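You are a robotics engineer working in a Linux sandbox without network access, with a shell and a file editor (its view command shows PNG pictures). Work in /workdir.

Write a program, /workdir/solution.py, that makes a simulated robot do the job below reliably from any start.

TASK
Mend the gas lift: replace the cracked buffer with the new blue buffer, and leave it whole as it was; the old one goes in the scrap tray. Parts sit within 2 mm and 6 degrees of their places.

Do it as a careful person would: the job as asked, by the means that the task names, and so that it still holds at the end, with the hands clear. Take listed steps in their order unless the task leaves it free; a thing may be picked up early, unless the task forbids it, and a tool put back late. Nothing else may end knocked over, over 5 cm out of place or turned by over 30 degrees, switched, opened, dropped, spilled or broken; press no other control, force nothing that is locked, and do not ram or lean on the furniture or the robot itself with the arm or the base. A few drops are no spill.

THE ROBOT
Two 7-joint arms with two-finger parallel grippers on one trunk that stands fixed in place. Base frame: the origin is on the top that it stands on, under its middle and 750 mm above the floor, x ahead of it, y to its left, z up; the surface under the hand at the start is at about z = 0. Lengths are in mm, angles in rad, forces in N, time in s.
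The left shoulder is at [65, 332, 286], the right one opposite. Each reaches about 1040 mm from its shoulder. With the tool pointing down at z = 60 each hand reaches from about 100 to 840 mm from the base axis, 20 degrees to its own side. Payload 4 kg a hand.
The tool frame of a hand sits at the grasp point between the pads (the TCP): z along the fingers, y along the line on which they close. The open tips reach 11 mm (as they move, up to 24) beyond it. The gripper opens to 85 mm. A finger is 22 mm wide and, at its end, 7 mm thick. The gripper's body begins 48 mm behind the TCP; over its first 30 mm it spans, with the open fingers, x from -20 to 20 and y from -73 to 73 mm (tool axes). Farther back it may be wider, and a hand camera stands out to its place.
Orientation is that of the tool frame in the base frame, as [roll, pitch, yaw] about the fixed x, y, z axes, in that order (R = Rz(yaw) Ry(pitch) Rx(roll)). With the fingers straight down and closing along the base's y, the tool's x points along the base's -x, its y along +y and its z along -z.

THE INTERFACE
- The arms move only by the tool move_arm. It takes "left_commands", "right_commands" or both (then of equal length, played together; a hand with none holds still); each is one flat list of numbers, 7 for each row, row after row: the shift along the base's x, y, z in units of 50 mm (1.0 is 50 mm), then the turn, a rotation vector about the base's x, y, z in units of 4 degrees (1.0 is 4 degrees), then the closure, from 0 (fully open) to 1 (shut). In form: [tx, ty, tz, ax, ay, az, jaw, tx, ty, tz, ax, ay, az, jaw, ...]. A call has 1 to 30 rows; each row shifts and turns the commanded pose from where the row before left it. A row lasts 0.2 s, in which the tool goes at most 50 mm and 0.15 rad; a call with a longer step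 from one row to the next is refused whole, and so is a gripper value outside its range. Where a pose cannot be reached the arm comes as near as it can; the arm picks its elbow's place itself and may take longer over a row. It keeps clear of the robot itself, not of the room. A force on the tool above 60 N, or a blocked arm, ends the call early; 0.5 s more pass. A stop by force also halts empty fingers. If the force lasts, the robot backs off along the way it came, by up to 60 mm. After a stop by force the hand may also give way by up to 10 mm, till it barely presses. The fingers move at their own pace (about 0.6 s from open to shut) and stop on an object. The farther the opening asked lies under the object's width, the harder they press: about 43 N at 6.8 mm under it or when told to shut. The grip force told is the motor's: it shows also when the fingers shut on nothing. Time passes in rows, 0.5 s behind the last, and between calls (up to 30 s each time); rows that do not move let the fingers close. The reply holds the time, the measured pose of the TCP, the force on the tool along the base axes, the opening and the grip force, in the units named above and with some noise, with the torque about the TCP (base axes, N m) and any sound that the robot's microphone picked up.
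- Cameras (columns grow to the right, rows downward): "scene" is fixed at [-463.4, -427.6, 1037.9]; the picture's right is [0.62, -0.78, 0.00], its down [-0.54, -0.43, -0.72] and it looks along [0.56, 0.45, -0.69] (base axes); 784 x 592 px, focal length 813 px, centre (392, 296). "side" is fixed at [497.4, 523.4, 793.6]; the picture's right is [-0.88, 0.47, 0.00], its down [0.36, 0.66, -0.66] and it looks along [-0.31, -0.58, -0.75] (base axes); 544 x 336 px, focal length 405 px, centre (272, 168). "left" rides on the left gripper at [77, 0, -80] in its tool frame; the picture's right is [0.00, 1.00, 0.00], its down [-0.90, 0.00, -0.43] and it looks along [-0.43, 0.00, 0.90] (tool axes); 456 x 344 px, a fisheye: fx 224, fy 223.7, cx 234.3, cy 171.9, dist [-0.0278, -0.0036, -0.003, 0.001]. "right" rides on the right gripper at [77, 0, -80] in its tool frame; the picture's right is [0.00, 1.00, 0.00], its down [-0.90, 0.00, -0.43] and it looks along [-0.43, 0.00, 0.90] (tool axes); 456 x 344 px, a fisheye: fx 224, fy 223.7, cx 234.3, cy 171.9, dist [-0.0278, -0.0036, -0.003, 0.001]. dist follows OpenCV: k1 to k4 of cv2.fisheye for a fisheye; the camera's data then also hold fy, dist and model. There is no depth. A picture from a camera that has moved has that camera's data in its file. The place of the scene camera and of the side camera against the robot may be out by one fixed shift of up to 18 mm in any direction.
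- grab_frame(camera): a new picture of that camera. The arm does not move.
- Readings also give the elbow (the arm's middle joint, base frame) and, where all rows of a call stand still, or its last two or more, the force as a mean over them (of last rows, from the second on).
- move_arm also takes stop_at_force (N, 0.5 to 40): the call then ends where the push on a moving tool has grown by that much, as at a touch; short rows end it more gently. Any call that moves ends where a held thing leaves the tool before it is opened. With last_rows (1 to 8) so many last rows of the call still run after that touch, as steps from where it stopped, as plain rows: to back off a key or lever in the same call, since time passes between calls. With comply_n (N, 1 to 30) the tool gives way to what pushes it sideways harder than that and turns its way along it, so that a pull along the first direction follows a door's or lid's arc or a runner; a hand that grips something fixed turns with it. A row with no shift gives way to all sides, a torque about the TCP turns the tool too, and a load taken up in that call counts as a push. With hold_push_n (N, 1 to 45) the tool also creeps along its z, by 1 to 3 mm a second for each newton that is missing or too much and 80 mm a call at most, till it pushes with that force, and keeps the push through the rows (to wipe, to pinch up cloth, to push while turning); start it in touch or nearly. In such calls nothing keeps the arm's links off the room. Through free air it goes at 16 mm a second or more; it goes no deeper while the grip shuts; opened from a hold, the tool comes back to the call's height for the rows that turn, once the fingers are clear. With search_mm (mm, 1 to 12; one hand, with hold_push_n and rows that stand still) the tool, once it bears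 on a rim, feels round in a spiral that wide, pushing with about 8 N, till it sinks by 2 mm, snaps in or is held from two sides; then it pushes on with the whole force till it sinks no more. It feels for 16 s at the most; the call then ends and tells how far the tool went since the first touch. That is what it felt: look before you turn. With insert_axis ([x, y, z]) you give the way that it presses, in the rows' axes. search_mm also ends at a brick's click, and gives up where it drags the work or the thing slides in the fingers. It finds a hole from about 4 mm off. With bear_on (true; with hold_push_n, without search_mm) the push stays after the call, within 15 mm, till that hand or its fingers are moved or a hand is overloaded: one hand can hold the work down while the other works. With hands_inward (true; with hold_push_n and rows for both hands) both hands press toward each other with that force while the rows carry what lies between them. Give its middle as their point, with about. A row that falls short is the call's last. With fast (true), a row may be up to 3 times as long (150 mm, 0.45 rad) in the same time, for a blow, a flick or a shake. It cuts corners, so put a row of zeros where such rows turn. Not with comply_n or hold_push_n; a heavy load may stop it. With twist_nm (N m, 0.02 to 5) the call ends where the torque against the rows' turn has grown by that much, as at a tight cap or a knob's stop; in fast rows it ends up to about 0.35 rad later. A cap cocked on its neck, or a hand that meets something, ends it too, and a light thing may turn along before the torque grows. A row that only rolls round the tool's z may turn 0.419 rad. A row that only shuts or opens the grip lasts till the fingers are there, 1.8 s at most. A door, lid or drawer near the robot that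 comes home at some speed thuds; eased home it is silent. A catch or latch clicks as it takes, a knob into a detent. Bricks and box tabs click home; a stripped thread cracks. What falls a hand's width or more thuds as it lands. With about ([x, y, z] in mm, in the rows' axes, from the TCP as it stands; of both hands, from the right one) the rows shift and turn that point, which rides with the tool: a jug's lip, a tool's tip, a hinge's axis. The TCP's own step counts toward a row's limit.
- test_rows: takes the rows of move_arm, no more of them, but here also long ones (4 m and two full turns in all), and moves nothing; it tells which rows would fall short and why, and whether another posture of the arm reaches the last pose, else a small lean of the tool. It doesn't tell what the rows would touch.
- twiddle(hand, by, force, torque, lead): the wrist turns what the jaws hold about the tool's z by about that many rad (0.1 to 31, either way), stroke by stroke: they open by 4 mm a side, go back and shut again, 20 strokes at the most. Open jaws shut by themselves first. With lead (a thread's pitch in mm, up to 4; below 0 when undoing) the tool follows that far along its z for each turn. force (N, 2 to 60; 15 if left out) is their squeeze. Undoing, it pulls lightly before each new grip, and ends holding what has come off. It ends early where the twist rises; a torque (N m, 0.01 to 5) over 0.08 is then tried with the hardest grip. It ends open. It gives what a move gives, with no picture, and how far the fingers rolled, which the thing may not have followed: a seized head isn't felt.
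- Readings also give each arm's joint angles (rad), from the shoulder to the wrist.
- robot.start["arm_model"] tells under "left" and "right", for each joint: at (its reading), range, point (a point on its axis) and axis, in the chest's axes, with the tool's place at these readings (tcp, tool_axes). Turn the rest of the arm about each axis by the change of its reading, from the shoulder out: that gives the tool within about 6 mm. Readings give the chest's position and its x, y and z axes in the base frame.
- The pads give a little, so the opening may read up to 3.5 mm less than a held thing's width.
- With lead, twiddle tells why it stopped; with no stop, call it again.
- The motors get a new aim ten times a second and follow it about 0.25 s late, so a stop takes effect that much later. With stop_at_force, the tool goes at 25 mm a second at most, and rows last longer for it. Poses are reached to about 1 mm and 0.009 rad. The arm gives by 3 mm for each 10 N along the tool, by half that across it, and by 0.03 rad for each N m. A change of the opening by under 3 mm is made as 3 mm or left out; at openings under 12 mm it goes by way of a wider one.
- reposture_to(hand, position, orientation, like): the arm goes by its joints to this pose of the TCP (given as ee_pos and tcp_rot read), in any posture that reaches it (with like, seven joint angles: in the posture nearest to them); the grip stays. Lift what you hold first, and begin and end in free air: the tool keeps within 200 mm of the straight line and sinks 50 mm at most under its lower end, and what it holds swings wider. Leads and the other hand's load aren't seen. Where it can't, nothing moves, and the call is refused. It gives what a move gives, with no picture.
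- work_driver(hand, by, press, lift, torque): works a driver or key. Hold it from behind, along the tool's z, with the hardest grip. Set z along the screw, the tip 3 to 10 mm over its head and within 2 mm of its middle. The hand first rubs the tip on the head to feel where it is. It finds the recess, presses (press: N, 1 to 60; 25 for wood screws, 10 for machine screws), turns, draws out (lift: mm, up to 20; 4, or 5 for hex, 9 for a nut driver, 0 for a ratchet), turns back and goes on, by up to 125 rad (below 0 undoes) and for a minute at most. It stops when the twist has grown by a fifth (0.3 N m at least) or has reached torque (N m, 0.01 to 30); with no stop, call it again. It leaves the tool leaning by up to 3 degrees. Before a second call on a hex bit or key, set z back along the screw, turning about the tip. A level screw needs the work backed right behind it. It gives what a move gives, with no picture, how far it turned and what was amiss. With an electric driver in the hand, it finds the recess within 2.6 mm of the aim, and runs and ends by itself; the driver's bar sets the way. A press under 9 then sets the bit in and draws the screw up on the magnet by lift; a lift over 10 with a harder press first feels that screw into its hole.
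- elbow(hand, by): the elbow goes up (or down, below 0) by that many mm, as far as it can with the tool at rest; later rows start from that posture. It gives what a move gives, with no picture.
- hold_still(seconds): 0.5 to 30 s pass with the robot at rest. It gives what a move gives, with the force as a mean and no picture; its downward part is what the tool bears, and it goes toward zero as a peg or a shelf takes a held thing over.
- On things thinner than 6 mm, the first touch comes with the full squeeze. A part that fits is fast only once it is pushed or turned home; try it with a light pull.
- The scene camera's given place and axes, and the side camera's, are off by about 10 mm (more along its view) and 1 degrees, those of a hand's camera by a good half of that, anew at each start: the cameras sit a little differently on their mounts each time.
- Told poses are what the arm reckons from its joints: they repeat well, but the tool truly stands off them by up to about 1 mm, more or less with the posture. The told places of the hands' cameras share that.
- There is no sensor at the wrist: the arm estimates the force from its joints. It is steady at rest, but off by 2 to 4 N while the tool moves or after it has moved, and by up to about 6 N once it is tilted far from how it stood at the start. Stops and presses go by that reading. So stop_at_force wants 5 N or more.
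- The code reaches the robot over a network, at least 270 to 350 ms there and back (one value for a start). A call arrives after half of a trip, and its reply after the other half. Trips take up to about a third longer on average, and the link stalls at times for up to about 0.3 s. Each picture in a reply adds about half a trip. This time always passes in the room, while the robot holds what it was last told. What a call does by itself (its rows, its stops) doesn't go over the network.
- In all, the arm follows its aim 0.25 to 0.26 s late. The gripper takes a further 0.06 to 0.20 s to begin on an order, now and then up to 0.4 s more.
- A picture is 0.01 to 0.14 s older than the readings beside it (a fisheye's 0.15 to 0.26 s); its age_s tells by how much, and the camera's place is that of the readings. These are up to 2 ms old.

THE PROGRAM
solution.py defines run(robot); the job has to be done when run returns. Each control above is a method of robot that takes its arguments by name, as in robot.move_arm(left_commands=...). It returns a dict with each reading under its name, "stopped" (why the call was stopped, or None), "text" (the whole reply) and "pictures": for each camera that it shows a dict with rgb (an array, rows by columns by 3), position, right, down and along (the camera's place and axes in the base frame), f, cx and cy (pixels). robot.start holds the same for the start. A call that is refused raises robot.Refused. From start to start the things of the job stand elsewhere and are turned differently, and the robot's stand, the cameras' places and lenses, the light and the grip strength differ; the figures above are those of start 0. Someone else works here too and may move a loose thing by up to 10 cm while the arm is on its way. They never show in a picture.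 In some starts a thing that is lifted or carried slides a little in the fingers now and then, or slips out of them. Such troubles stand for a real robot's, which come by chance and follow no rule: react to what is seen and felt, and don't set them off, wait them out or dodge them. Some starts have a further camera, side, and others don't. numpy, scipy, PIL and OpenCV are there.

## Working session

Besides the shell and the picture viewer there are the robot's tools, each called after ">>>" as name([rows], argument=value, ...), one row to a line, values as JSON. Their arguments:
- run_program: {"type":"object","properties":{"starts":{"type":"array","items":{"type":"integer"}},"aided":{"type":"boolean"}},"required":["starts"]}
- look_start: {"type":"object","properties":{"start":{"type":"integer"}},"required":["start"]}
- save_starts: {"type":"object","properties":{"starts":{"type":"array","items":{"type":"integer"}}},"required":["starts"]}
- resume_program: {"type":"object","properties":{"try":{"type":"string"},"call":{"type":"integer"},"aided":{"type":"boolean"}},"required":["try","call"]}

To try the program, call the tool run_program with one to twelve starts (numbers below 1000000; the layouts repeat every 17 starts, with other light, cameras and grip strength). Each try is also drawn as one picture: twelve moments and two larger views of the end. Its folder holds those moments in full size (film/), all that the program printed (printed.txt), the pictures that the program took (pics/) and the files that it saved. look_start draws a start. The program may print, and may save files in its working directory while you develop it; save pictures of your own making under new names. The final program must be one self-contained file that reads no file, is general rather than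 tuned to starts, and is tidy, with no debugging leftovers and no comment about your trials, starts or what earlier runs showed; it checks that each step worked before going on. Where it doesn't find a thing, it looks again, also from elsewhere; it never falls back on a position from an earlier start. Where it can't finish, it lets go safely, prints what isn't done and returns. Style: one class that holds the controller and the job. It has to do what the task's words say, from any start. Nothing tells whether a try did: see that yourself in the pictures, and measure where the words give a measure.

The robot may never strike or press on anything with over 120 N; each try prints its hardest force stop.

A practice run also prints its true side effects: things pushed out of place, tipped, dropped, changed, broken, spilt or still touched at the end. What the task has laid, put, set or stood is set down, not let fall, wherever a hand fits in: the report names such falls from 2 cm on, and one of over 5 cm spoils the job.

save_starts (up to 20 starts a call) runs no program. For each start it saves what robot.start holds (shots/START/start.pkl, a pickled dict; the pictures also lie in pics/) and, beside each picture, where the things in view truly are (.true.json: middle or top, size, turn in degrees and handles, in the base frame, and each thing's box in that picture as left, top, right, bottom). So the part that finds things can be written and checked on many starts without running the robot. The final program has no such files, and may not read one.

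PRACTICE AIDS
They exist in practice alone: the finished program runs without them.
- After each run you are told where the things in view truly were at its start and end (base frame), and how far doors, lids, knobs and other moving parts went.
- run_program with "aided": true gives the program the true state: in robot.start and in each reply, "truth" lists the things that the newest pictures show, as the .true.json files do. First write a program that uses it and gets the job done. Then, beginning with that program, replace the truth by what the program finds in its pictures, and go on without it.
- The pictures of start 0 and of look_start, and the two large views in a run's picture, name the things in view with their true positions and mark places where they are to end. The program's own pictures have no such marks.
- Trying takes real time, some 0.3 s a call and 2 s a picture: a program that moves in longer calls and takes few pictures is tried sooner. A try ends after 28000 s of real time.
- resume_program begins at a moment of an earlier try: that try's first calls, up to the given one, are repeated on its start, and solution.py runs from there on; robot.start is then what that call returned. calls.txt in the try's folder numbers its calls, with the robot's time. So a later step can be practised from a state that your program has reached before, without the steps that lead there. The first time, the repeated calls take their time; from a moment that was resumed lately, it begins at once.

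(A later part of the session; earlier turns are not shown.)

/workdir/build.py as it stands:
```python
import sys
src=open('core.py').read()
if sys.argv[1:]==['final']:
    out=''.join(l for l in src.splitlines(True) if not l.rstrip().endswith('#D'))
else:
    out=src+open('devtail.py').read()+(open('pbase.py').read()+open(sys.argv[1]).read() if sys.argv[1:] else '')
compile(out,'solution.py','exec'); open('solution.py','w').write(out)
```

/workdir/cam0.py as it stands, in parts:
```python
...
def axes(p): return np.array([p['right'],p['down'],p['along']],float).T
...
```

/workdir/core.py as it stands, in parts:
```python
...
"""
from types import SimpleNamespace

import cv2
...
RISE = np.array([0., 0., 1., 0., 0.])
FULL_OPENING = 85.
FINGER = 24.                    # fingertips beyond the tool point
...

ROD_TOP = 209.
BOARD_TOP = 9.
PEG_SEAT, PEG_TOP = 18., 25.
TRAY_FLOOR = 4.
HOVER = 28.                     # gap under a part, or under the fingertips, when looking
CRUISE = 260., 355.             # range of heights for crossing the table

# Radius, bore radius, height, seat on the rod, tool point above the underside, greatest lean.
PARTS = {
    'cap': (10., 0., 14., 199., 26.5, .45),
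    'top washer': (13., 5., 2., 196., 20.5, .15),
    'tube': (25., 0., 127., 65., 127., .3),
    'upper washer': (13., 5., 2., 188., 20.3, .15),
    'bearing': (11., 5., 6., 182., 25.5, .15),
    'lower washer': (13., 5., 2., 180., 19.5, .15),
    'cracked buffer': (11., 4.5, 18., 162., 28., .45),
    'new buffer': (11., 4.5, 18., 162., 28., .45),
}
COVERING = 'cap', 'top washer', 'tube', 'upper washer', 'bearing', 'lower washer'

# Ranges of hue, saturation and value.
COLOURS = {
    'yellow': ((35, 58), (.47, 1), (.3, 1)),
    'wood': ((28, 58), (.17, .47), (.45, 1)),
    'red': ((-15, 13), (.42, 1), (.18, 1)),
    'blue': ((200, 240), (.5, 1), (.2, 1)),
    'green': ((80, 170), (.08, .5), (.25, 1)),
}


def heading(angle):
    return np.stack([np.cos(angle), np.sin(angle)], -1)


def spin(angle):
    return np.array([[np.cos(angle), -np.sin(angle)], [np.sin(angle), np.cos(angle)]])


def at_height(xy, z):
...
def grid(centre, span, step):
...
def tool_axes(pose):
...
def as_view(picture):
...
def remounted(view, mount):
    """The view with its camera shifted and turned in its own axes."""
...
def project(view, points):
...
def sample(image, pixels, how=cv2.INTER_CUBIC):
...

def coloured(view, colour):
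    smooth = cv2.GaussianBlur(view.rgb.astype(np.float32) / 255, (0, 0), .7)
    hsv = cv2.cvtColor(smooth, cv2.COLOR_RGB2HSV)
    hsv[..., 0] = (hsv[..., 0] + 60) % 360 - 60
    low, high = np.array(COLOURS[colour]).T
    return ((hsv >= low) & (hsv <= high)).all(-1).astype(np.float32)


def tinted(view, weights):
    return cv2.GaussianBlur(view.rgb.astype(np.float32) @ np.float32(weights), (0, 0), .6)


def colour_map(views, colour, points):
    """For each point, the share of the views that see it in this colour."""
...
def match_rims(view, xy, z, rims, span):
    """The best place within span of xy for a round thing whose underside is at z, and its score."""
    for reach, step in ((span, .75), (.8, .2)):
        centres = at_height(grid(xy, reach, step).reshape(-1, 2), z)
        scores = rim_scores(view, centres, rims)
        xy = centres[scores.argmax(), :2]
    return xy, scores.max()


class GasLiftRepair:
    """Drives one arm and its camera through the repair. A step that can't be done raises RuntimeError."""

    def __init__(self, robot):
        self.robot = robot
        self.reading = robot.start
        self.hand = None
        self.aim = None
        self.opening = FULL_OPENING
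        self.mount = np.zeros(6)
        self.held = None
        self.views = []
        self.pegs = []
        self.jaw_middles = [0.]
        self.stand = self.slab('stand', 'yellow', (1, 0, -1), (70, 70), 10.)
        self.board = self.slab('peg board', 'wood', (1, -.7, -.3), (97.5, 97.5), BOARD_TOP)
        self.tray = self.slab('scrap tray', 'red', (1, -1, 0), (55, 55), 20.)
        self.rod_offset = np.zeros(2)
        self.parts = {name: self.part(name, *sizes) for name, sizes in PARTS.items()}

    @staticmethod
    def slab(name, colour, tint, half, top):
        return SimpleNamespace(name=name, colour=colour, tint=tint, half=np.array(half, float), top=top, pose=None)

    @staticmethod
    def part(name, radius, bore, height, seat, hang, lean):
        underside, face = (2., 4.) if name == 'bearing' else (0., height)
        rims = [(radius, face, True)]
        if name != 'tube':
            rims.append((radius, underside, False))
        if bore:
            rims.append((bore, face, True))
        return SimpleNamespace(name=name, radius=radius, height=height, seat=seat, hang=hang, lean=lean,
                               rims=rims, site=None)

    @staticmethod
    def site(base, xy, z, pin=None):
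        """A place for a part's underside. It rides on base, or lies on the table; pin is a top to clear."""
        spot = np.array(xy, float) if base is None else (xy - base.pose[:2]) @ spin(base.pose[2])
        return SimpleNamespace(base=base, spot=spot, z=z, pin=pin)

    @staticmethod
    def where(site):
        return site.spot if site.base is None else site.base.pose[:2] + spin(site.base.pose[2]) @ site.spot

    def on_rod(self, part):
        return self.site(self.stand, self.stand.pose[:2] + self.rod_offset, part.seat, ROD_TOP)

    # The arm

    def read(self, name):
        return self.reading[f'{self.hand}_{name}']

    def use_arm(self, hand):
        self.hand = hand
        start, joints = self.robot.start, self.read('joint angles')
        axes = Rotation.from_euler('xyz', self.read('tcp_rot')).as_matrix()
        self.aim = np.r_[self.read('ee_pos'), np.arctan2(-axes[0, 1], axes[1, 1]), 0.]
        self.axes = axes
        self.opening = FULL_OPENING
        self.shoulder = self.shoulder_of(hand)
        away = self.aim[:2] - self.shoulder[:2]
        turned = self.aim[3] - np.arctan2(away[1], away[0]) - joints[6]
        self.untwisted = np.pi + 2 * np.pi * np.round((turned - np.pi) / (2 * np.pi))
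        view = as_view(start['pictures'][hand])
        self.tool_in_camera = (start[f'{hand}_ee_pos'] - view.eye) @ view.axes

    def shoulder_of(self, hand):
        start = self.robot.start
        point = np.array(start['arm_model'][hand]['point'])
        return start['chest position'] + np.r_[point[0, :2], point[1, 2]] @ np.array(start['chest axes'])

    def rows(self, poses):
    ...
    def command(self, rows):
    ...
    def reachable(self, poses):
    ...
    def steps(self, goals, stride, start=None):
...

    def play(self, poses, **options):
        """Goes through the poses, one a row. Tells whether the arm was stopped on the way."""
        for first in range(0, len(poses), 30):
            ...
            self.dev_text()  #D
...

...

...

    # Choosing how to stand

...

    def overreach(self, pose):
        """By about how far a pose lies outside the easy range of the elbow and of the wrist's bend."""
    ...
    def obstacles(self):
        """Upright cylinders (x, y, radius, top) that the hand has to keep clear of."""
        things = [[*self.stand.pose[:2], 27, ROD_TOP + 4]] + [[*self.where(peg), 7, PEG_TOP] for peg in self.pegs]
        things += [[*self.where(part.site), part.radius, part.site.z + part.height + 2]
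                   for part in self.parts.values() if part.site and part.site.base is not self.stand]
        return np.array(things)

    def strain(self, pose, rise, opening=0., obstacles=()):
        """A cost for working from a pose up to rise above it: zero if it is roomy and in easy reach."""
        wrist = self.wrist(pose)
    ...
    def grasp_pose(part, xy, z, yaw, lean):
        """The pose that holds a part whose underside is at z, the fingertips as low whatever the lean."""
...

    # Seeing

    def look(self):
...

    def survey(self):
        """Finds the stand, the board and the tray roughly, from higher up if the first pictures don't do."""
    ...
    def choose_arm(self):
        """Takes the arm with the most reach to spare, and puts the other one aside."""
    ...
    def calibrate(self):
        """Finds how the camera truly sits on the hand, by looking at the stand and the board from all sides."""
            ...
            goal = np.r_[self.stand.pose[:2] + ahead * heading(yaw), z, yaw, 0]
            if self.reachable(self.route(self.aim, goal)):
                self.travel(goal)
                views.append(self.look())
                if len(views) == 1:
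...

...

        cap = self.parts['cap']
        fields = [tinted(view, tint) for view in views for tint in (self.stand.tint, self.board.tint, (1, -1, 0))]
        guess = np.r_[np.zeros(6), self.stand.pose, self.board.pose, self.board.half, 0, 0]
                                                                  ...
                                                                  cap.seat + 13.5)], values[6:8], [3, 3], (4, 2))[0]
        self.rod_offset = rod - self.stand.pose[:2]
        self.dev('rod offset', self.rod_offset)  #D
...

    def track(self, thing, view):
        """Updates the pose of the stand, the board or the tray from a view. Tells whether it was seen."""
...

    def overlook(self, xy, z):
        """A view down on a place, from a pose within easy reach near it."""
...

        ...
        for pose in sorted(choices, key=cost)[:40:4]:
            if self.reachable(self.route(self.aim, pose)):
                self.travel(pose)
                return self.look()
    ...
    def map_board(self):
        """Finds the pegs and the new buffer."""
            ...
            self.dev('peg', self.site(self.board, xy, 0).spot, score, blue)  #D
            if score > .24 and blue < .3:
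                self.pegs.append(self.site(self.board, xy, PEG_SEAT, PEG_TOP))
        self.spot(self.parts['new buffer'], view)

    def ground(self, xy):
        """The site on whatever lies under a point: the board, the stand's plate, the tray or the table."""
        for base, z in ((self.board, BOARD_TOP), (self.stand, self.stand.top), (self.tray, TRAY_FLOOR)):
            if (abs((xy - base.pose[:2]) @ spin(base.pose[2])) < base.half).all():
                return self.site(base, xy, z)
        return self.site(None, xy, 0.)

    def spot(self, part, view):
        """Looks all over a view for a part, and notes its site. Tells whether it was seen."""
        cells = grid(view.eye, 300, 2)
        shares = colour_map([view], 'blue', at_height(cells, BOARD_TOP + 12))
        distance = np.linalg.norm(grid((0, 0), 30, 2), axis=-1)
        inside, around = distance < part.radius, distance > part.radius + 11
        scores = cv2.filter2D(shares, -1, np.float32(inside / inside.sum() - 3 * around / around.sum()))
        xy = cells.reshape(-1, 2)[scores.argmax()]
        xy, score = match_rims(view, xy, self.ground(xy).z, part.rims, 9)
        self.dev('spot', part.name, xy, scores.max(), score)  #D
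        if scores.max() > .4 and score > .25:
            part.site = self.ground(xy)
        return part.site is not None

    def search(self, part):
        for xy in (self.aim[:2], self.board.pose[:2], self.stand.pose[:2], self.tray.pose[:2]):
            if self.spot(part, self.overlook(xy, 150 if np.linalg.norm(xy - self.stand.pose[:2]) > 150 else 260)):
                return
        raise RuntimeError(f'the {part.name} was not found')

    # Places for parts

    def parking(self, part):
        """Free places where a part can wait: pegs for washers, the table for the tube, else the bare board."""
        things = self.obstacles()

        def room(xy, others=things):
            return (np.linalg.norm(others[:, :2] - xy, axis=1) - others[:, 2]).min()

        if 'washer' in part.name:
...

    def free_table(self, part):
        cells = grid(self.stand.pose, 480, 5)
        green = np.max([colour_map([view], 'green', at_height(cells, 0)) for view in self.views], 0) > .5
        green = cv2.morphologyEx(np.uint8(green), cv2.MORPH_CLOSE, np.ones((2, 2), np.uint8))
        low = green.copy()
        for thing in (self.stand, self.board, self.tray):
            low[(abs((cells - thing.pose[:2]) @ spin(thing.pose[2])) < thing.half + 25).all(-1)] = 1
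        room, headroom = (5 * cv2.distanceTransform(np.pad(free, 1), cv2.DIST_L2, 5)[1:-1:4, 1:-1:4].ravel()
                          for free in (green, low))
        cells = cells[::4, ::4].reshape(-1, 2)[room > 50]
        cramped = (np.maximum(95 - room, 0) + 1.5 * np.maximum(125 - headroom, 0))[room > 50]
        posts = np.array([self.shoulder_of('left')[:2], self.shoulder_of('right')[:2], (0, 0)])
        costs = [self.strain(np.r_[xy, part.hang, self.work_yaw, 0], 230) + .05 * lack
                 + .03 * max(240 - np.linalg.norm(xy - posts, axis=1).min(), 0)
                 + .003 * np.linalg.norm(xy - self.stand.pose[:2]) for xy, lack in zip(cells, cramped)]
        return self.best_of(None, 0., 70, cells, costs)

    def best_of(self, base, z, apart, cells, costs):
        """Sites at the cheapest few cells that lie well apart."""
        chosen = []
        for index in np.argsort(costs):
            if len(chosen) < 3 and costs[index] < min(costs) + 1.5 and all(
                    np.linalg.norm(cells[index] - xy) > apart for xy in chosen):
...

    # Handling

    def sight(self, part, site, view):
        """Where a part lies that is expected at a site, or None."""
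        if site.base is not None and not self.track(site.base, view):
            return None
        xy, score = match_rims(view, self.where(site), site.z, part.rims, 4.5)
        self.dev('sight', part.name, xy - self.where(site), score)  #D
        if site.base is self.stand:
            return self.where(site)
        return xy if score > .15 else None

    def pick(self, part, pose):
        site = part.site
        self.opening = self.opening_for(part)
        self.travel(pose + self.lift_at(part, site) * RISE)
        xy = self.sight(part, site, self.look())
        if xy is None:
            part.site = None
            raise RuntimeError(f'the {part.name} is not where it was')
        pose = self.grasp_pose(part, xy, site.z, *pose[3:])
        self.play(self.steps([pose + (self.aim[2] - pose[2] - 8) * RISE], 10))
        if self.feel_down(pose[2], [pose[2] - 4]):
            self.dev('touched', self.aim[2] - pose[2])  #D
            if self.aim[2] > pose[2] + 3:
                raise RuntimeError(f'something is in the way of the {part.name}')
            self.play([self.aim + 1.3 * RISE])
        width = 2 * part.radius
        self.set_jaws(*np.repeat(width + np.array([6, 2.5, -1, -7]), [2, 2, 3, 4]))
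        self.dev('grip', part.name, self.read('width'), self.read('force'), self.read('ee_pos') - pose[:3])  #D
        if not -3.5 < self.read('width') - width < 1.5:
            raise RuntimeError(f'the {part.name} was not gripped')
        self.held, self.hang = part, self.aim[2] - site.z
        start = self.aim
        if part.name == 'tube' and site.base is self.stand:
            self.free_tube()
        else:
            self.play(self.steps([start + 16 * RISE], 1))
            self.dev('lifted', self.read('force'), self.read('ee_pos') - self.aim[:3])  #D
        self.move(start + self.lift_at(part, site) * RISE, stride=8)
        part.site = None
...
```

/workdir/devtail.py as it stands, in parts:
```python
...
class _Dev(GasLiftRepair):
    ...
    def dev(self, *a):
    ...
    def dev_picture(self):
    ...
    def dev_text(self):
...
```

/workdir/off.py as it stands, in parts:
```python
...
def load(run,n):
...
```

```bash
cd /workdir && cp core.py core_v1.py
python3 - <<'E'
s=open('core.py').read()
def rep(a,b,n=1):
    global s
    assert s.count(a)==n,(a,s.count(a))
    s=s.replace(a,b)
def between(a,b,new):
    global s
    i=s.index(a); j=s.index(b,i); s=s[:i]+new+s[j:]

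between("ROD_TOP = 209.","def heading(","""ROD_TOP = 209.
BOARD_TOP = 9.
PEG_SEAT, PEG_TOP = 18., 25.
TRAY_FLOOR, TRAY_RIM = 4., 30.
HOVER = 28.                     # gap under a part, or under the fingertips, when looking
CRUISE = 260., 355.             # range of heights for crossing the table
FLAT_LEAN = .15                 # upright fingers ride over a washer that lies flat; their corners pinch it
PATIENCE = 8                    # mishaps with one part before giving up

# From the top down: colour, radius, bore radius, height, seat on the rod, tool point above the underside,
# greatest lean of the tool.
PARTS = {
    'cap': ('red', 10., 0., 14., 199., 26.5, .45),
    'top washer': ('steel', 13., 5., 2., 196., 20.5, .15),
    'tube': ('black', 25., 0., 127., 65., 127., .3),
    'upper washer': ('steel', 13., 5., 2., 188., 20.3, .15),
    'bearing': ('brass', 11., 5., 6., 182., 25.5, .15),
    'lower washer': ('steel', 13., 5., 2., 180., 19.5, .15),
    'cracked buffer': ('brown', 11., 4.5, 18., 162., 28., .45),
    'new buffer': ('blue', 11., 4.5, 18., 162., 28., .45),
}

# Ranges of hue, saturation and value.
COLOURS = {
    'yellow': ((35, 58), (.47, 1), (.3, 1)),
    'wood': ((28, 58), (.17, .47), (.45, 1)),
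    'green': ((80, 170), (.08, .5), (.25, 1)),
    'red': ((-15, 13), (.42, 1), (.18, 1)),
    'blue': ((200, 240), (.42, 1), (.2, 1)),
    'brown': ((10, 48), (.22, .7), (.12, .6)),
    'brass': ((15, 60), (.13, 1), (.3, 1)),
    'steel': ((-60, 300), (0, .13), (.3, .9)),
    'black': ((-60, 300), (0, .5), (0, .33)),
}


""")
between("def coloured(","def tinted(",'''def coloured(view, colour, white=1.):
    smooth = cv2.GaussianBlur(np.float32(view.rgb / white / 255), (0, 0), .7)
    hsv = cv2.cvtColor(smooth, cv2.COLOR_RGB2HSV)
    hsv[..., 0] = (hsv[..., 0] + 60) % 360 - 60
    low, high = np.array(COLOURS[colour]).T
    return ((hsv >= low) & (hsv <= high)).all(-1).astype(np.float32)


''')
rep('''    return xy, scores.max()

''','''    return xy, scores.max()


def find_circles(view, radius, z):
    """The dozen likeliest places in a view for a level circle at this height."""
    cells = grid(view.eye, 360, 1.5)
    plan = sample(view.rgb.astype(np.float32), project(view, at_height(cells, z)))
    slope = np.gradient(plan, axis=0) + 1j * np.gradient(plan, axis=1)
    edges = (slope ** 2).sum(-1) / ((abs(slope) ** 2).sum(-1) + 60)
    offsets = grid((0, 0), 30, 1.5) @ [1, 1j]
    ring = np.exp(-((abs(offsets) - radius) / 1.3) ** 2 + 2j * np.angle(offsets))
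    scores = cv2.filter2D(edges.real, -1, ring.real) + cv2.filter2D(edges.imag, -1, ring.imag)
    peaks = scores == cv2.dilate(scores, np.ones((13, 13)))
    return cells[peaks][np.argsort(-scores[peaks])[:12]]

''')
between("    def __init__(self, robot):","    # The arm",'''    def __init__(self, robot):
        self.robot = robot
        self.reading = robot.start
        self.heard = []

        self.hand = self.shoulder = self.untwisted = self.work_yaw = None
        self.aim = self.axes = None             # the commanded pose and its tool axes
        self.opening = FULL_OPENING
        self.held = None
        self.hang = FINGER                      # how far under the tool point the held part ends
        self.ahead = 0.                         # how far ahead of the tool point it was gripped

        self.tool_in_camera = None
        self.mount = np.zeros(6)
        self.white = np.ones(3)
        self.jaw_middles = [0.]
        self.views = []

        self.stand = self.slab('stand', 'yellow', (1, 0, -1), (70, 70), 10.)
        self.board = self.slab('peg board', 'wood', (1, -.7, -.3), (97.5, 97.5), BOARD_TOP)
        self.tray = self.slab('scrap tray', 'red', (1, -1, 0), (55, 55), 20.)
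        self.rod = None
        self.pegs = []
        self.parts = [self.part(name, *details) for name, details in PARTS.items()]
        self.cap, _, self.tube, self.greasy_washer, _, _, self.old_buffer, self.new_buffer = self.parts
        self.covering = self.parts[:-2]
        self.hiding_place = None                # under the tube, where a washer that clung in it falls out

    @staticmethod
    def slab(name, colour, tint, half, top):
        return SimpleNamespace(name=name, colour=colour, tint=tint, half=np.array(half, float), top=top, pose=None)

    @staticmethod
    def part(name, colour, radius, bore, height, seat, hang, lean):
        underside, top = (2., 4.) if name == 'bearing' else (0., height)
        rims = [(radius, top, True)]
        if name != 'tube':
            rims.append((radius, underside, False))
        if bore:
            rims.append((bore, top, True))
        ways = heading(np.linspace(0, 2 * np.pi, 24, endpoint=False))
        face = at_height(np.linspace(.6 * radius * ways, .85 * radius * ways, 3), top)
        return SimpleNamespace(name=name, colour=colour, radius=radius, height=height, seat=seat, hang=hang,
                               lean=lean, rims=rims, face=face, site=None, trim=0., mishaps=0)

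    @staticmethod
    def site(base, xy, z, top=0., pinned=False):
        """A place for a part's underside, on base or on the table, with a top to clear; a pin's, if pinned."""
        spot = np.array(xy, float) if base is None else (xy - base.pose[:2]) @ spin(base.pose[2])
        return SimpleNamespace(base=base, spot=spot, z=z, top=top, pinned=pinned)

    @staticmethod
    def where(site):
        return site.spot if site.base is None else site.base.pose[:2] + spin(site.base.pose[2]) @ site.spot

    def seat(self, part):
        return self.site(self.stand, self.where(self.rod), part.seat, ROD_TOP, True)

    def is_seat(self, site):
        return site is not None and site.pinned and site.base is self.stand

    @staticmethod
    def is_flat(part, site):
        return part.height < 3 and not site.pinned

''')
between("    def use_arm(","    def shoulder_of(",'''    def use_arm(self, hand):
        self.hand = hand
        start = self.robot.start
        self.axes = Rotation.from_euler('xyz', self.read('tcp_rot')).as_matrix()
        self.aim = np.r_[self.read('ee_pos'), np.arctan2(-self.axes[0, 1], self.axes[1, 1]), 0.]
        self.shoulder = self.shoulder_of(hand)
        away = self.aim[:2] - self.shoulder[:2]
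        twist = np.sign(start['arm_model'][hand]['axis'][6][2]) * self.read('joint angles')[6]
        turned = self.aim[3] - np.arctan2(away[1], away[0]) - twist
        self.untwisted = np.pi + 2 * np.pi * np.round((turned - np.pi) / (2 * np.pi))
        view = as_view(start['pictures'][hand])
        self.tool_in_camera = (start[f'{hand}_ee_pos'] - view.eye) @ view.axes

''')
between("    def play(","    # Choosing how to stand",'''    def drive(self, rows, **options):
        self.reading = self.robot.move_arm(**self.command(rows), **options)
        self.dev_text()  #D
        for line in self.reading['text'].splitlines():
            if line.startswith('heard'):
                self.heard += re.findall('pop|snap|thud', line)

    def play(self, poses, **options):
        """Goes through the poses, one a row. Tells whether the arm was stopped on the way."""
        for first in range(0, len(poses), 30):
            chunk = poses[first:first + 30]
            self.drive(self.rows(chunk), **options)
            if self.reading['stopped']:
                self.aim = min(chunk, key=lambda pose: np.linalg.norm(pose[:3] - self.read('ee_pos'))).copy()
                self.follow_tool()
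                self.aim[2] = self.read('ee_pos')[2]
            else:
                self.aim, self.axes = chunk[-1].copy(), tool_axes(chunk[-1])
            self.check_grip()
            if self.reading['stopped']:
                return True
        return False

    def follow_tool(self):
        """Takes the measured pose as the commanded one where the two have parted."""
        place = np.array(self.read('ee_pos'))
        self.aim[:3] = np.where(abs(place - self.aim[:3]) > .8, place, self.aim[:3])
        measured, self.axes = Rotation.from_euler('xyz', self.read('tcp_rot')).as_matrix(), tool_axes(self.aim)
        if Rotation.from_matrix(measured @ self.axes.T).magnitude() > .015:
            self.axes = measured

    def check_grip(self):
        if self.held is not None and self.read('width') < self.opening + 1:
            part, self.held, self.hang = self.held, None, FINGER
            raise RuntimeError(f'the {part.name} slipped out of the fingers')

    def move(self, *goals, stride=35.):
        """A move through free air that ends at rest."""
        if self.play(self.steps(goals, stride) + [goals[-1]] * 3):
            raise RuntimeError(f"the arm was stopped: {self.reading['stopped']}")
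        astray = np.linalg.norm(self.read('ee_pos') - self.aim[:3])
        self.follow_tool()
        if astray > 4:
            raise RuntimeError('the arm did not get to where it was sent')

    def feel_down(self, lowest, expected):
        """Sinks till it touches, and tells whether it did. At an unexpected height a touch has to come twice."""
        last = np.inf
        while self.aim[2] > lowest + .6:
            heights = [self.aim[2]]
            while heights[-1] > lowest:
                close = any(z - 3 < heights[-1] < z + 7 for z in (*expected, last))
                heights.append(max(lowest, heights[-1] - (1. if close else 4.)))
            poses = [self.aim + (z - self.aim[2]) * RISE for z in heights[1:]]
            if not self.play(poses + poses[-1:], stop_at_force=7):
                break
            self.dev('touch', self.aim[2] - np.array(expected))  #D
            if any(abs(self.aim[2] - z) < 1 for z in (*expected, last)):
                return True
            last = self.aim[2]
        return False

    def press(self, force, **options):
        """Pushes straight down with a steady force."""
        self.drive(self.rows([self.aim] * (2 if options else 10)), hold_push_n=force, **options)
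        self.aim[:3] = self.read('ee_pos')
        self.axes = Rotation.from_euler('xyz', self.read('tcp_rot')).as_matrix()
        self.check_grip()

    def feel_in(self, force):
        """Feels round for the rod or peg under the held part, and pushes the part down it."""
        self.press(force, search_mm=4, insert_axis=[0, 0, -1])

    def set_jaws(self, *openings):
        self.drive([[0] * 6 + [1 - opening / FULL_OPENING] for opening in openings])
        self.opening = openings[-1]

    def route(self, start, goal, hang):
        """Up, across and down, as high as the things on the way need and the arm's length allows."""
        distance = np.linalg.norm((goal - start)[:2])
        if distance < 25 and abs(goal - start)[3:].max() < .2:
            return [goal]
        line, things = np.linspace(start, goal, 7), self.obstacles()
        near = np.linalg.norm(line[:, None, :2] - things[:, :2], axis=-1).min(0) < things[:, 2] + 125
        height = max(start[2], goal[2], CRUISE[0] * (distance > 200), *(things[near, 3] + hang + 20))
        for pose in line:
            pose[2] = min(height, CRUISE[1])
            while pose[2] > min(start[2], goal[2]) + 5 and self.overreach(pose) > 4:
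                pose[2] -= 5
        return [*line, goal]

    def can_travel(self, goal):
        return self.reachable(self.route(self.aim, goal, self.hang))

    def travel(self, goal):
        if not self.can_travel(goal):
            raise RuntimeError('a place is out of reach')
        self.move(*self.route(self.aim, goal, self.hang))

''')
rep("""        things = [[*self.stand.pose[:2], 27, ROD_TOP + 4]] + [[*self.where(peg), 7, PEG_TOP] for peg in self.pegs]
        things += [[*self.where(part.site), part.radius, part.site.z + part.height + 2]
                   for part in self.parts.values() if part.site and part.site.base is not self.stand]
        return np.array(things)
""","""        things = [[*self.stand.pose[:2], 27, ROD_TOP + 4]] + [[*self.where(peg), 7, PEG_TOP] for peg in self.pegs]
        return np.array(things + [[*self.where(part.site), part.radius, part.site.z + part.height + 2]
                                  for part in self.loose_parts()])

    def loose_parts(self):
        return [part for part in self.parts if part.site and not self.is_seat(part.site)]
""")
between("    @staticmethod\n    def grasp_pose(","    # Seeing",'''    def grasp_pose(self, part, site, yaw, lean):
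        """The pose that holds a part at a site, the fingertips as low whatever the lean."""
        hang, ahead = part.hang + part.trim, 18 * np.sin(lean)
        if self.is_flat(part, site):
            hang, ahead = FINGER - .4, FINGER * np.sin(lean) - 8 * np.sign(lean)
        height = site.z + hang - FINGER * (1 - np.cos(lean)) + 11 * abs(np.sin(lean))
        return np.r_[self.where(site) + ahead * heading(yaw), height, yaw, lean]

    @staticmethod
    def lift_at(part, site):
        """How far the hand hovers above its grasp at a site."""
        return max(site.top - site.z, min(part.height, 10)) + HOVER

    @staticmethod
    def opening_for(part):
        return 2 * part.radius + max(11, .8 * part.radius)

    def grasps(self, part, site, lean):
        """(cost, pose) of the two best grasps at a site with this lean."""
        obstacles = self.obstacles()
        obstacles = obstacles[np.linalg.norm(obstacles[:, :2] - self.where(site), axis=1) > 6]
        choices = []
        for turn in np.radians(np.arange(-300, 301, 12)):
            pose = self.grasp_pose(part, site, self.work_yaw + turn, lean)
            strain = self.strain(pose, self.lift_at(part, site), self.opening_for(part), obstacles)
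            choices.append((strain + .5 * abs(turn), pose))
        return sorted(choices, key=lambda choice: choice[0])[:2]

    def plan(self, part, targets):
        """The target, and the poses at both ends, of the easiest way to bring a part to one of the targets."""
        if self.held:
            leans = [self.aim[4]]
        elif self.is_flat(part, part.site):
            leans = [FLAT_LEAN, -FLAT_LEAN]
        else:
            leans = [lean for lean in np.arange(-6, 7) * .075 if abs(lean) < part.lean + .01]
        plans = []
        for lean in sorted(leans, key=abs):
            if sum(plan[0] < 8 * abs(lean) for plan in plans) < 4:
                starts = [(0, None)] if self.held else self.grasps(part, part.site, lean)
                plans += [(first + second + 8 * abs(lean), target, start, end) for target in targets
                          for second, end in self.grasps(part, target, lean) for first, start in starts]
        for cost, target, start, end in sorted(plans, key=lambda plan: plan[0])[:25]:
            way = [self.aim]
            if not self.held:
                above = start + self.lift_at(part, part.site) * RISE
                way = [*self.route(self.aim, above, FINGER), start, above]
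            if self.reachable([*way, *self.route(way[-1], end + self.lift_at(part, target) * RISE, part.hang), end]):
                self.dev('plan', part.name, cost, start, end)  #D
                return target, start, end
        raise RuntimeError(f'there is no way to carry the {part.name}')

''')
rep("""            if self.reachable(self.route(self.aim, goal)):
                self.travel(goal)
                views.append""","""            if self.can_travel(goal):
                self.travel(goal)
                views.append""")
rep("        cap = self.parts['cap']\n","        cap = self.cap\n")
between("        self.rod_offset = rod - self.stand.pose[:2]","    def track(",'''        self.rod = self.site(self.stand, rod, ROD_TOP)
        self.dev('rod offset', self.rod.spot)  #D
        for part in (*self.covering, self.old_buffer):
            part.site = self.seat(part)
        face = self.tube.face[1:] + at_height(rod, self.tube.seat)
        neutral = np.median([sample(tinted(view, np.eye(3)), project(view, face)) for view in self.views], (0, 1, 2))
        self.white = neutral / neutral.mean()
        self.dev('white', neutral)  #D

''')
rep("            if self.reachable(self.route(self.aim, pose)):\n","            if self.can_travel(pose):\n")
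between("            if score > .24 and blue < .3:","    # Places for parts",'''            if score > .24 and blue < .3:
                self.pegs.append(self.site(self.board, xy, PEG_SEAT, PEG_TOP, True))
        self.new_buffer.site = self.spot(self.new_buffer, view)

    def ground(self, xy):
        """The site on whatever lies under a point: the board, the stand's plate, the tray or the table."""
        for base, z, top in ((self.board, BOARD_TOP, 0), (self.stand, self.stand.top, 0),
                             (self.tray, TRAY_FLOOR, TRAY_RIM)):
            if (abs((xy - base.pose[:2]) @ spin(base.pose[2])) < base.half).all():
                return self.site(base, xy, z, top)
        return self.site(None, xy, 0.)

    def colour_share(self, part, xy, z, view):
        """How much of the face of a part that lay here would have its colour."""
        return sample(coloured(view, part.colour, self.white), project(view, part.face + at_height(xy, z)),
                      cv2.INTER_LINEAR).mean()

    def sight(self, part, site, view, least=.15):
        """The site of a part that shows at or near this one, or None."""
        xy, score = match_rims(view, self.where(site), site.z, part.rims, 3 if site.pinned else 7.5)
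        share = self.colour_share(part, xy, site.z, view)
        if score > .1 or least < .2: self.dev('sight', part.name, 'seat' if self.is_seat(site) else site.z, xy - self.where(site), score, share)  #D
        if score < least or share < (.55 if part.colour == 'steel' else .3):
            return None
        return site if self.is_seat(site) else self.site(site.base, xy, site.z, site.top, site.pinned)

    def spot(self, part, view):
        """The site of a part anywhere in a view, or None."""
        taken = [self.where(other.site) for other in self.loose_parts() if other is not part]
        sites = [self.ground(xy) for xy in find_circles(view, part.radius, 5 + part.rims[0][1])]
        for site in self.free_pegs(part) + sites:
            if all(np.linalg.norm(self.where(site) - xy) > 15 for xy in (*taken, self.where(self.rod))):
                seen = self.sight(part, site, view, .22)
                if seen:
                    return seen
        return None

    def find(self, part):
        """Looks for a part that is not where it should be: under the tube, on the rod and all over the table."""
        if part is self.greasy_washer and self.hiding_place:
            part.site, self.hiding_place = self.hiding_place, None
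            return
        last = self.aim[:2]
        around = self.stand.pose[:2] + 170 * heading(np.arange(6) * np.pi / 3 + part.mishaps / 2)
        for xy in (last, self.stand.pose[:2], self.board.pose[:2], self.tray.pose[:2], *around):
            try:
                view = self.overlook(xy, CRUISE[0])
            except RuntimeError:
                continue
            for thing in (self.stand, self.board, self.tray):
                self.track(thing, view)
            if np.linalg.norm(self.aim[:2] - self.stand.pose[:2]) < 60:
                part.site = self.sight(part, self.seat(part), view, .2)
            part.site = part.site or self.spot(part, view)
            if part.site:
                return
        raise RuntimeError(f'the {part.name} was not found')

''')
between("    def parking(","    def free_table(",'''    def free_pegs(self, part):
        """The pegs with room for a washer; other parts get none."""
        return [peg for peg in self.pegs if part.colour == 'steel' and all(
            np.linalg.norm(self.where(peg) - self.where(other.site)) > other.radius + part.radius + 4
            for other in self.loose_parts() if other is not part)]

    def parking(self, part):
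        """Free places where a part can wait: pegs for washers, the table for the tube, else the bare board."""
        if part is self.tube:
            return self.free_table(part)
        if part.colour == 'steel':
            return self.free_pegs(part)
        things = self.obstacles()
        cells = self.board.pose[:2] + grid((0, 0), 70, 10).reshape(-1, 2) @ spin(self.board.pose[2]).T
        rooms = (np.linalg.norm(cells[:, None] - things[:, :2], axis=-1) - things[:, 2]).min(1)
        costs = [self.strain(np.r_[xy, 35, self.work_yaw, 0], 40) + .2 * max(42 - room, 0) + 50 * (room < 18)
                 for xy, room in zip(cells, rooms)]
        return self.best_of(self.board, BOARD_TOP, 40, cells, costs)

''')
between("    def free_table(","    def best_of(",'''    def free_table(self, part):
        cells = grid(self.stand.pose, 480, 5)
        green = np.max([colour_map([view], 'green', at_height(cells, 0)) for view in self.views], 0) > .5
        green = cv2.morphologyEx(np.uint8(green), cv2.MORPH_CLOSE, np.ones((2, 2), np.uint8))
        low = green.copy()
        for thing in (self.stand, self.board, self.tray):
            beyond = (abs((cells - thing.pose[:2]) @ spin(thing.pose[2])) - thing.half).max(-1)
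            green[beyond < 0], low[beyond < 25] = 0, 1
        for other in self.loose_parts():
            green[np.linalg.norm(cells - self.where(other.site), axis=-1) < 50] = 0
        room, headroom = (5 * cv2.distanceTransform(np.pad(free, 1), cv2.DIST_L2, 5)[1:-1:4, 1:-1:4].ravel()
                          for free in (green, low))
        cells = cells[::4, ::4].reshape(-1, 2)[room > 50]
        cramped = (np.maximum(95 - room, 0) + 1.5 * np.maximum(125 - headroom, 0))[room > 50]
        posts = np.array([self.shoulder_of('left')[:2], self.shoulder_of('right')[:2], (0, 0)])
        costs = [self.strain(np.r_[xy, FINGER, self.work_yaw, 0], 300) + .05 * lack
                 + .03 * max(240 - np.linalg.norm(xy - posts, axis=1).min(), 0)
                 + .003 * np.linalg.norm(xy - self.stand.pose[:2]) for xy, lack in zip(cells, cramped)]
        return self.best_of(None, 0., 70, cells, costs)

''')
rep("costs[index] < min(costs) + 1.5 and all(","costs[index] < min(costs) + 4 and all(")
i=s.index("    # Handling")
s=s[:i]+'''    # Handling

    def look_at(self, site):
        """A view from above a site. It is an error if the thing that bears the site has been moved."""
        view, expected = self.look(), self.where(site)
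        if site.base and not (self.track(site.base, view) and np.linalg.norm(self.where(site) - expected) < 25):
            raise RuntimeError(f'the {site.base.name} is not where it was')
        return view

    def pick(self, part, pose):
        self.opening = self.opening_for(part)
        self.travel(pose + self.lift_at(part, part.site) * RISE)
        site = part.site = self.sight(part, part.site, self.look_at(part.site))
        if site is None:
            raise RuntimeError(f'the {part.name} is not where it was')
        pose = self.grasp_pose(part, site, *pose[3:])
        flat, width = self.is_flat(part, site), 2 * part.radius
        self.play(self.steps([pose + (self.aim[2] - pose[2] - 8) * RISE], 10))
        if self.feel_down(pose[2] - 3 * flat, [pose[2] - 2 * (not flat)]):
            if self.aim[2] > pose[2] + 3:
                raise RuntimeError(f'something is in the way of the {part.name}')
            if not flat:
                self.play([self.aim + 1.3 * RISE])
        self.set_jaws(*np.repeat(width + np.array([3.5, 0, -3.5] if flat else [6, 2.5, -1, -7]),
                                 [2, 2, 4] if flat else [2, 2, 3, 4]))
        self.dev('grip', part.name, self.read('width'), self.read('finger_force'), self.read('force'), self.read('ee_pos') - pose[:3])  #D
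        too_wide = self.read('width') > width + 1.5
        if too_wide or self.read('width') < max(width - 3.5, self.opening + 1):
            part.trim = np.clip(part.trim + (.9 if too_wide else -.9), -1.8, 1.8)
            raise RuntimeError(f'the {part.name} was not gripped')
        self.held, part.site = part, None
        self.hang, self.ahead = self.aim[2] - site.z, (self.where(site) - self.aim[:2]) @ heading(pose[3])
        start = self.aim
        self.play(self.steps([start + 16 * RISE], 1 if part is self.cap else 2))
        self.dev('lifted', self.read('force'), self.read('ee_pos') - self.aim[:3])  #D
        self.move(start + self.lift_at(part, site) * RISE, stride=12)

    def in_hand(self, view):
        """Where the held part is seen between the fingers, and whether it still sits as it was gripped."""
        part, turn, z = self.held, spin(self.aim[3]), view.tool[2] - self.hang
        gripped = view.tool[:2] + turn @ [self.ahead, 0]
        xy, score = match_rims(view, gripped, z, part.rims, 9)
        along, across = (xy - gripped) @ turn
        self.dev('in hand', part.name, along, across, score, self.colour_share(part, xy, z, view), self.read('width'))  #D
        if score < .2 or abs(across) > 2.5:
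            return gripped, False
        self.jaw_middles.append(across)
        return gripped + turn @ [along, np.median(self.jaw_middles)], abs(along) < 3.5

    def put(self, part, site, pose):
        pose = np.r_[self.where(site) - self.ahead * heading(pose[3]), site.z + self.hang, pose[3:]]
        self.travel(pose + self.lift_at(part, site) * RISE)
        view = self.look_at(site)
        xy, true_grip = self.in_hand(view)
        if self.is_seat(site) and not true_grip:
            raise RuntimeError(f'the {part.name} has slid in the fingers')
        pose[:2] = self.where(site) + view.tool[:2] - xy
        self.play(self.steps([pose + (self.aim[2] - pose[2] - 8) * RISE], 10))
        if site.pinned:
            self.thread(part, site, pose)
        elif not self.feel_down(pose[2] - 12, [pose[2]]) or self.aim[2] > pose[2] + 16:
            raise RuntimeError(f'the {part.name} did not come down on free ground')
        self.let_go()
        part.site = site
        if part is self.tube and site.base is None and self.is_seat(self.greasy_washer.site):
            self.hiding_place = site
            if 'thud' in self.heard:
                self.greasy_washer.site = None
        self.move(self.aim + self.lift_at(part, site) * RISE, stride=12)
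        part.site = self.sight(part, site, self.look_at(site))
        if part.site is None:
            raise RuntimeError(f'the {part.name} is not where it was put')

    def thread(self, part, site, pose):
        """Lowers the held part over the rod or a peg, down to the pose."""
        closing = part is self.cap
        entry = site.top + self.hang - (125 if part is self.tube else 0)
        touched = self.feel_down(pose[2] - 5, [entry, pose[2]])
        self.dev('down', touched, self.aim[2] - pose[2], self.aim[2] - entry, self.read('force'))  #D
        if touched and (closing or self.aim[2] > pose[2] + 1.5):
            self.feel_in(32 if closing else 8)
            self.dev('felt in', self.aim[:3] - pose[:3], self.read('force'), self.read('width'))  #D
        if not (closing and 'snap' in self.heard or touched and abs(self.aim[2] - pose[2]) < 3):
            raise RuntimeError(f'the {part.name} did not go down to its place')

    def let_go(self):
        part, self.held, self.hang = self.held, None, FINGER
        self.set_jaws(*np.repeat([2 * part.radius + 3, self.opening_for(part)], 3))

    def carry(self, part, targets):
        """Brings a part, which may be in the hand already, to the handiest of the targets."""
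        target, start, end = self.plan(part, targets)
        if not self.held:
            self.heard = []
            self.pick(part, start)
        self.put(part, target, end)

    def cap_is_fast(self):
        return [sound for sound in self.heard if sound != 'thud'][-1:] == ['snap']

    def press_cap(self):
        """Presses the cap home with the shut fingers."""
        site = self.cap.site
        yaw = self.grasps(self.cap, site, 0)[0][1][3]
        top = site.z + self.cap.height + FINGER
        self.opening = 0.
        self.travel(np.r_[self.where(site), top + HOVER, yaw, 0])
        self.look_at(site)
        self.move(np.r_[self.where(site), top + 12, yaw, 0], stride=10)
        if self.feel_down(top - 3, [top + 1]):
            self.dev('cap top', self.aim[2] - top)  #D
            self.press(45)
            self.dev('pressed', self.aim[2] - top, self.read('force'))  #D
        self.move(self.aim + HOVER * RISE, stride=10)
        if not self.cap_is_fast():
            self.carry(self.cap, [site])
        if not self.cap_is_fast():
            raise RuntimeError('the cap did not snap home')

    def back_off(self):
        """Rises clear of everything after a mishap, and looks where the stand, the board and the tray are."""
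        if not self.held:
            self.set_jaws(*[min(self.opening + 18, FULL_OPENING)] * 4)
        over_rod = np.linalg.norm(self.aim[:2] - self.stand.pose[:2]) < 60
        pose = np.r_[self.aim[:2], ROD_TOP + HOVER + self.hang if over_rod else CRUISE[0], self.aim[3:]]
        while not over_rod and pose[2] > self.aim[2] + 40 and self.overreach(pose) > 4:
            pose[2] -= 5
        self.move(pose, stride=12)
        view = self.look()
        for thing in (self.stand, self.board, self.tray):
            self.track(thing, view)

    # The job

    def next_step(self):
        """The part to see to next and what to do with it, from where all parts are; None when all is done."""
        def bring(part, targets):
            return part, lambda: self.carry(part, targets(part))

        if self.held:
            return bring(self.held, self.parking)
        for part in self.parts:
            if part.site is None:
                return part, lambda: self.find(part)
        for part in self.parts:
            if self.is_flat(part, part.site):
                covered = np.linalg.norm(self.where(part.site) - self.where(self.tube.site)) < 60
                return bring(self.tube if covered and not self.is_seat(self.tube.site) else part, self.parking)
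        if self.old_buffer.site.base is not self.tray:
            for part in self.covering:
                if self.is_seat(part.site):
                    return bring(part, self.parking)
            return bring(self.old_buffer, lambda _: [self.ground(self.tray.pose[:2])])
        for part in (self.new_buffer, *self.covering[::-1]):
            if not self.is_seat(part.site):
                return bring(part, lambda _: [self.seat(part)])
        return None if self.cap_is_fast() else (self.cap, self.press_cap)

    def mend(self):
        self.survey()
        self.choose_arm()
        self.calibrate()
        self.map_board()
        shaken = False
        while step := self.next_step():
            part, action = step
            try:
                if shaken:
                    shaken = False
                    self.back_off()
                else:
                    action()
            except (RuntimeError, self.robot.Refused) as mishap:
                self.dev('MISHAP', mishap, self.read('width'), self.aim)  #D
                self.robot.grab_frame(camera=self.hand); self.dev_picture()  #D
                part.mishaps += 1
                if part.mishaps > PATIENCE:
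                    raise
                shaken = True
        self.move(self.aim + 40 * RISE)

    def run(self):
        try:
            self.mend()
            print('The gas lift is mended.')
        except (RuntimeError, self.robot.Refused) as trouble:
            print(f'Not done: {trouble}.')


def run(robot):
    GasLiftRepair(robot).run()
'''
rep("from types import SimpleNamespace\n","import re\nfrom types import SimpleNamespace\n")
open('core.py','w').write(s)
E
python3 build.py && python3 -m pyflakes core.py 2>&1 | head
cat > v/a.py <<'E'
import sys,re,time; sys.path.insert(0,'/workdir')
from off import *
def job(run):
    j=GasLiftRepair(SimpleNamespace(start={})); j.dev=lambda *a:None
    L=open(f'runs/{run}/log.txt').read()
    c=np.array(re.search(r'calibration.*\[(.*)\]\n',L).group(1).split(),float)
    j.stand.pose,j.board.pose,j.board.half=c[:3],c[3:6],c[6:8]; j.tray.pose=np.array([0,0,0.]); j.rod=j.site(j.stand,c[:2],209)
    V=[load(run,n) for n in range(1,8)]; m=eval(open(f'runs/{run}/poses.txt').readlines()[8])[2]; V=[remounted(v,np.array(m)) for v in V]
    face=j.tube.face[1:]+at_height(c[:2],65)
    neutral=np.median([sample(tinted(v,np.eye(3)),project(v,face)) for v in V],(0,1,2)); j.white=neutral/neutral.mean()
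    return j,L
if __name__=='__main__':
  for run,ns in (('020_start12',(65,69,72,75)),('019_start0',(36,33)),('016_start0',(34,))):
    j,L=job(run); print(run,j.white)
    for n in ns:
        v=load(run,n)
        for p in j.parts:
            out=[]; t=time.time()
            for k,xy in enumerate(find_circles(v,p.radius,5+p.rims[0][1])):
                g=j.ground(xy); xy2,sc=match_rims(v,xy,g.z,p.rims,7.5); sh=j.colour_share(p,xy2,g.z,v)
                if sc>.15 and sh>.3: out.append('#%d (%.0f %.0f) %.2f %.2f'%(k,*xy2,sc,sh))
            print(n,p.name,'|',' | '.join(out))
E
cp v/a.py job.py; python3 v/a.py
```

```text
python3.13: No module named pyflakes
020_start12 [1.06 0.99 0.94]
65 cap | #0 (429 -502) 0.48 0.80
65 top washer | #1 (409 -413) 0.40 0.97 | #3 (446 -356) 0.32 0.94 | #4 (498 -390) 0.33 0.84
65 tube | #1 (71 -41) 0.27 1.00 | #4 (50 -45) 0.31 0.98 | #6 (71 -121) 0.27 1.00 | #11 (51 -88) 0.22 0.97
65 upper washer | #1 (409 -413) 0.40 0.97 | #3 (446 -356) 0.32 0.94 | #4 (498 -390) 0.33 0.84
65 bearing | #2 (457 -443) 0.38 1.00 | #3 (504 -472) 0.35 1.00 | #5 (362 -460) 0.45 1.00 | #10 (521 -114) 0.22 0.94
65 lower washer | #1 (409 -413) 0.40 0.97 | #3 (446 -356) 0.32 0.94 | #4 (498 -390) 0.33 0.84
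65 cracked buffer | #1 (356 -456) 0.45 0.42 | #10 (506 -127) 0.21 0.41 | #11 (377 -200) 0.18 0.71
65 new buffer | #0 (491 -527) 0.54 0.93 | #7 (476 -518) 0.23 0.52
69 cap | #0 (429 -502) 0.50 0.80
69 top washer | #1 (408 -414) 0.45 0.93 | #2 (445 -357) 0.39 0.94 | #3 (495 -391) 0.33 0.88 | #8 (376 -25) 0.17 0.95 | #10 (502 -128) 0.28 0.99 | #11 (542 -164) 0.16 1.00
69 tube | #0 (71 -33) 0.32 1.00 | #2 (73 -102) 0.31 1.00 | #11 (32 -39) 0.28 1.00
69 upper washer | #1 (408 -414) 0.45 0.93 | #2 (445 -357) 0.39 0.94 | #3 (495 -391) 0.33 0.88 | #8 (376 -25) 0.17 0.95 | #10 (502 -128) 0.28 0.99 | #11 (542 -164) 0.16 1.00
69 bearing | #1 (505 -472) 0.39 1.00 | #3 (362 -460) 0.49 1.00 | #5 (457 -442) 0.36 1.00 | #6 (158 -200) 0.42 1.00
69 lower washer | #1 (408 -414) 0.45 0.93 | #2 (445 -357) 0.39 0.94 | #3 (495 -391) 0.33 0.88 | #8 (376 -25) 0.17 0.95 | #10 (502 -128) 0.28 0.99 | #11 (542 -164) 0.16 1.00
69 cracked buffer | #0 (357 -456) 0.48 0.39 | #6 (162 -206) 0.48 1.00 | #11 (-91 -11) 0.25 1.00
69 new buffer | #4 (345 -241) 0.25 1.00
72 cap | #0 (430 -502) 0.49 0.73
72 top washer | #0 (408 -414) 0.43 0.90 | #3 (496 -390) 0.31 0.94 | #6 (510 -131) 0.29 0.90 | #7 (547 -171) 0.19 0.99 | #8 (369 -27) 0.18 0.85
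72 tube | #1 (74 -35) 0.30 1.00 | #4 (41 -40) 0.30 1.00 | #8 (71 -108) 0.26 1.00
72 upper washer | #0 (408 -414) 0.43 0.90 | #3 (496 -390) 0.31 0.94 | #6 (510 -131) 0.29 0.90 | #7 (547 -171) 0.19 0.99 | #8 (369 -27) 0.18 0.85
72 bearing | #1 (504 -472) 0.37 1.00 | #3 (457 -442) 0.36 1.00 | #4 (158 -200) 0.43 0.99 | #5 (441 -353) 0.29 1.00 | #6 (362 -460) 0.41 1.00
72 lower washer | #0 (408 -414) 0.43 0.90 | #3 (496 -390) 0.31 0.94 | #6 (510 -131) 0.29 0.90 | #7 (547 -171) 0.19 0.99 | #8 (369 -27) 0.18 0.85
72 cracked buffer | #2 (493 -467) 0.28 0.39 | #3 (357 -456) 0.37 0.75 | #5 (161 -206) 0.47 1.00
72 new buffer | 
75 cap | #0 (430 -503) 0.48 0.71 | #9 (154 -267) 0.26 1.00
75 top washer | #0 (409 -413) 0.43 0.91 | #2 (496 -391) 0.36 0.87 | #6 (543 -162) 0.18 0.99 | #7 (380 -28) 0.17 0.91 | #10 (500 -128) 0.26 1.00
75 tube | #0 (71 -34) 0.32 1.00 | #7 (71 -106) 0.27 1.00 | #9 (34 -41) 0.29 1.00
75 upper washer | #0 (409 -413) 0.43 0.91 | #2 (496 -391) 0.36 0.87 | #6 (543 -162) 0.18 0.99 | #7 (380 -28) 0.17 0.91 | #10 (500 -128) 0.26 1.00
75 bearing | #1 (504 -472) 0.38 1.00 | #2 (457 -442) 0.37 1.00 | #5 (158 -200) 0.43 1.00 | #6 (441 -354) 0.29 1.00 | #7 (341 -223) 0.21 0.79
75 lower washer | #0 (409 -413) 0.43 0.91 | #2 (496 -391) 0.36 0.87 | #6 (543 -162) 0.18 0.99 | #7 (380 -28) 0.17 0.91 | #10 (500 -128) 0.26 1.00
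75 cracked buffer | #5 (162 -206) 0.46 1.00 | #6 (342 -222) 0.23 0.49
75 new buffer | 
019_start0 [1.1  1.01 0.9 ]
36 cap | #1 (183 -92) 0.60 0.89
36 top washer | #1 (312 -146) 0.49 0.97 | #2 (247 -148) 0.45 0.99 | #3 (312 -84) 0.45 0.99 | #11 (541 -107) 0.18 0.97
36 tube | #0 (329 218) 0.60 1.00 | #1 (158 -273) 0.26 0.44 | #8 (519 118) 0.16 1.00
36 upper washer | #1 (312 -146) 0.49 0.97 | #2 (247 -148) 0.45 0.99 | #3 (312 -84) 0.45 0.99 | #11 (541 -107) 0.18 0.97
36 bearing | #3 (315 -211) 0.42 0.86 | #4 (252 -201) 0.35 1.00 | #10 (248 -84) 0.32 1.00
36 lower washer | #1 (312 -146) 0.49 0.97 | #2 (247 -148) 0.45 0.99 | #3 (312 -84) 0.45 0.99 | #11 (541 -107) 0.18 0.97
36 cracked buffer | #2 (312 -199) 0.31 0.32 | #3 (458 -132) 0.31 0.37 | #6 (252 -188) 0.26 0.39 | #8 (376 44) 0.21 0.68
36 new buffer | #0 (188 -187) 0.61 0.85 | #9 (188 -185) 0.46 0.95
33 cap | #1 (183 -93) 0.58 0.87
33 top washer | #1 (312 -84) 0.45 0.97 | #2 (313 -147) 0.40 0.99 | #9 (549 -215) 0.19 0.98
33 tube | #0 (328 218) 0.59 1.00 | #1 (165 -266) 0.27 0.49 | #2 (373 -52) 0.27 0.37 | #10 (435 -167) 0.17 0.67 | #11 (514 125) 0.16 1.00
33 upper washer | #1 (312 -84) 0.45 0.97 | #2 (313 -147) 0.40 0.99 | #9 (549 -215) 0.19 0.98
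33 bearing | #3 (248 -84) 0.38 1.00 | #4 (475 77) 0.28 1.00 | #5 (315 -210) 0.39 0.83 | #6 (250 -204) 0.34 1.00 | #8 (248 -144) 0.35 1.00
33 lower washer | #1 (312 -84) 0.45 0.97 | #2 (313 -147) 0.40 0.99 | #9 (549 -215) 0.19 0.98
33 cracked buffer | #2 (464 -136) 0.30 0.55 | #3 (312 -198) 0.30 0.32 | #5 (248 -77) 0.26 0.69 | #7 (464 77) 0.23 0.97 | #8 (249 -193) 0.23 0.43 | #9 (248 -135) 0.24 0.38
33 new buffer | #0 (188 -187) 0.65 0.86
016_start0 [1.1  1.01 0.89]
34 cap | #1 (184 -93) 0.58 0.89
34 top washer | #0 (311 -84) 0.46 0.98 | #2 (315 -147) 0.43 1.00 | #3 (247 -148) 0.42 0.99 | #9 (573 -68) 0.22 1.00 | #10 (538 -108) 0.16 0.96
34 tube | #0 (165 -271) 0.27 0.39 | #9 (515 118) 0.17 1.00
34 upper washer | #0 (311 -84) 0.46 0.98 | #2 (315 -147) 0.43 1.00 | #3 (247 -148) 0.42 0.99 | #9 (573 -68) 0.22 1.00 | #10 (538 -108) 0.16 0.96
34 bearing | #3 (316 -211) 0.53 0.89 | #4 (249 -84) 0.33 1.00 | #11 (474 74) 0.30 0.99
34 lower washer | #0 (311 -84) 0.46 0.98 | #2 (315 -147) 0.43 1.00 | #3 (247 -148) 0.42 0.99 | #9 (573 -68) 0.22 1.00 | #10 (538 -108) 0.16 0.96
34 cracked buffer | #2 (313 -198) 0.42 0.44 | #3 (463 -135) 0.35 0.50 | #7 (249 -78) 0.24 0.31 | #8 (380 41) 0.20 0.78
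34 new buffer | #0 (189 -187) 0.63 0.85 | #9 (188 -184) 0.42 0.94
```

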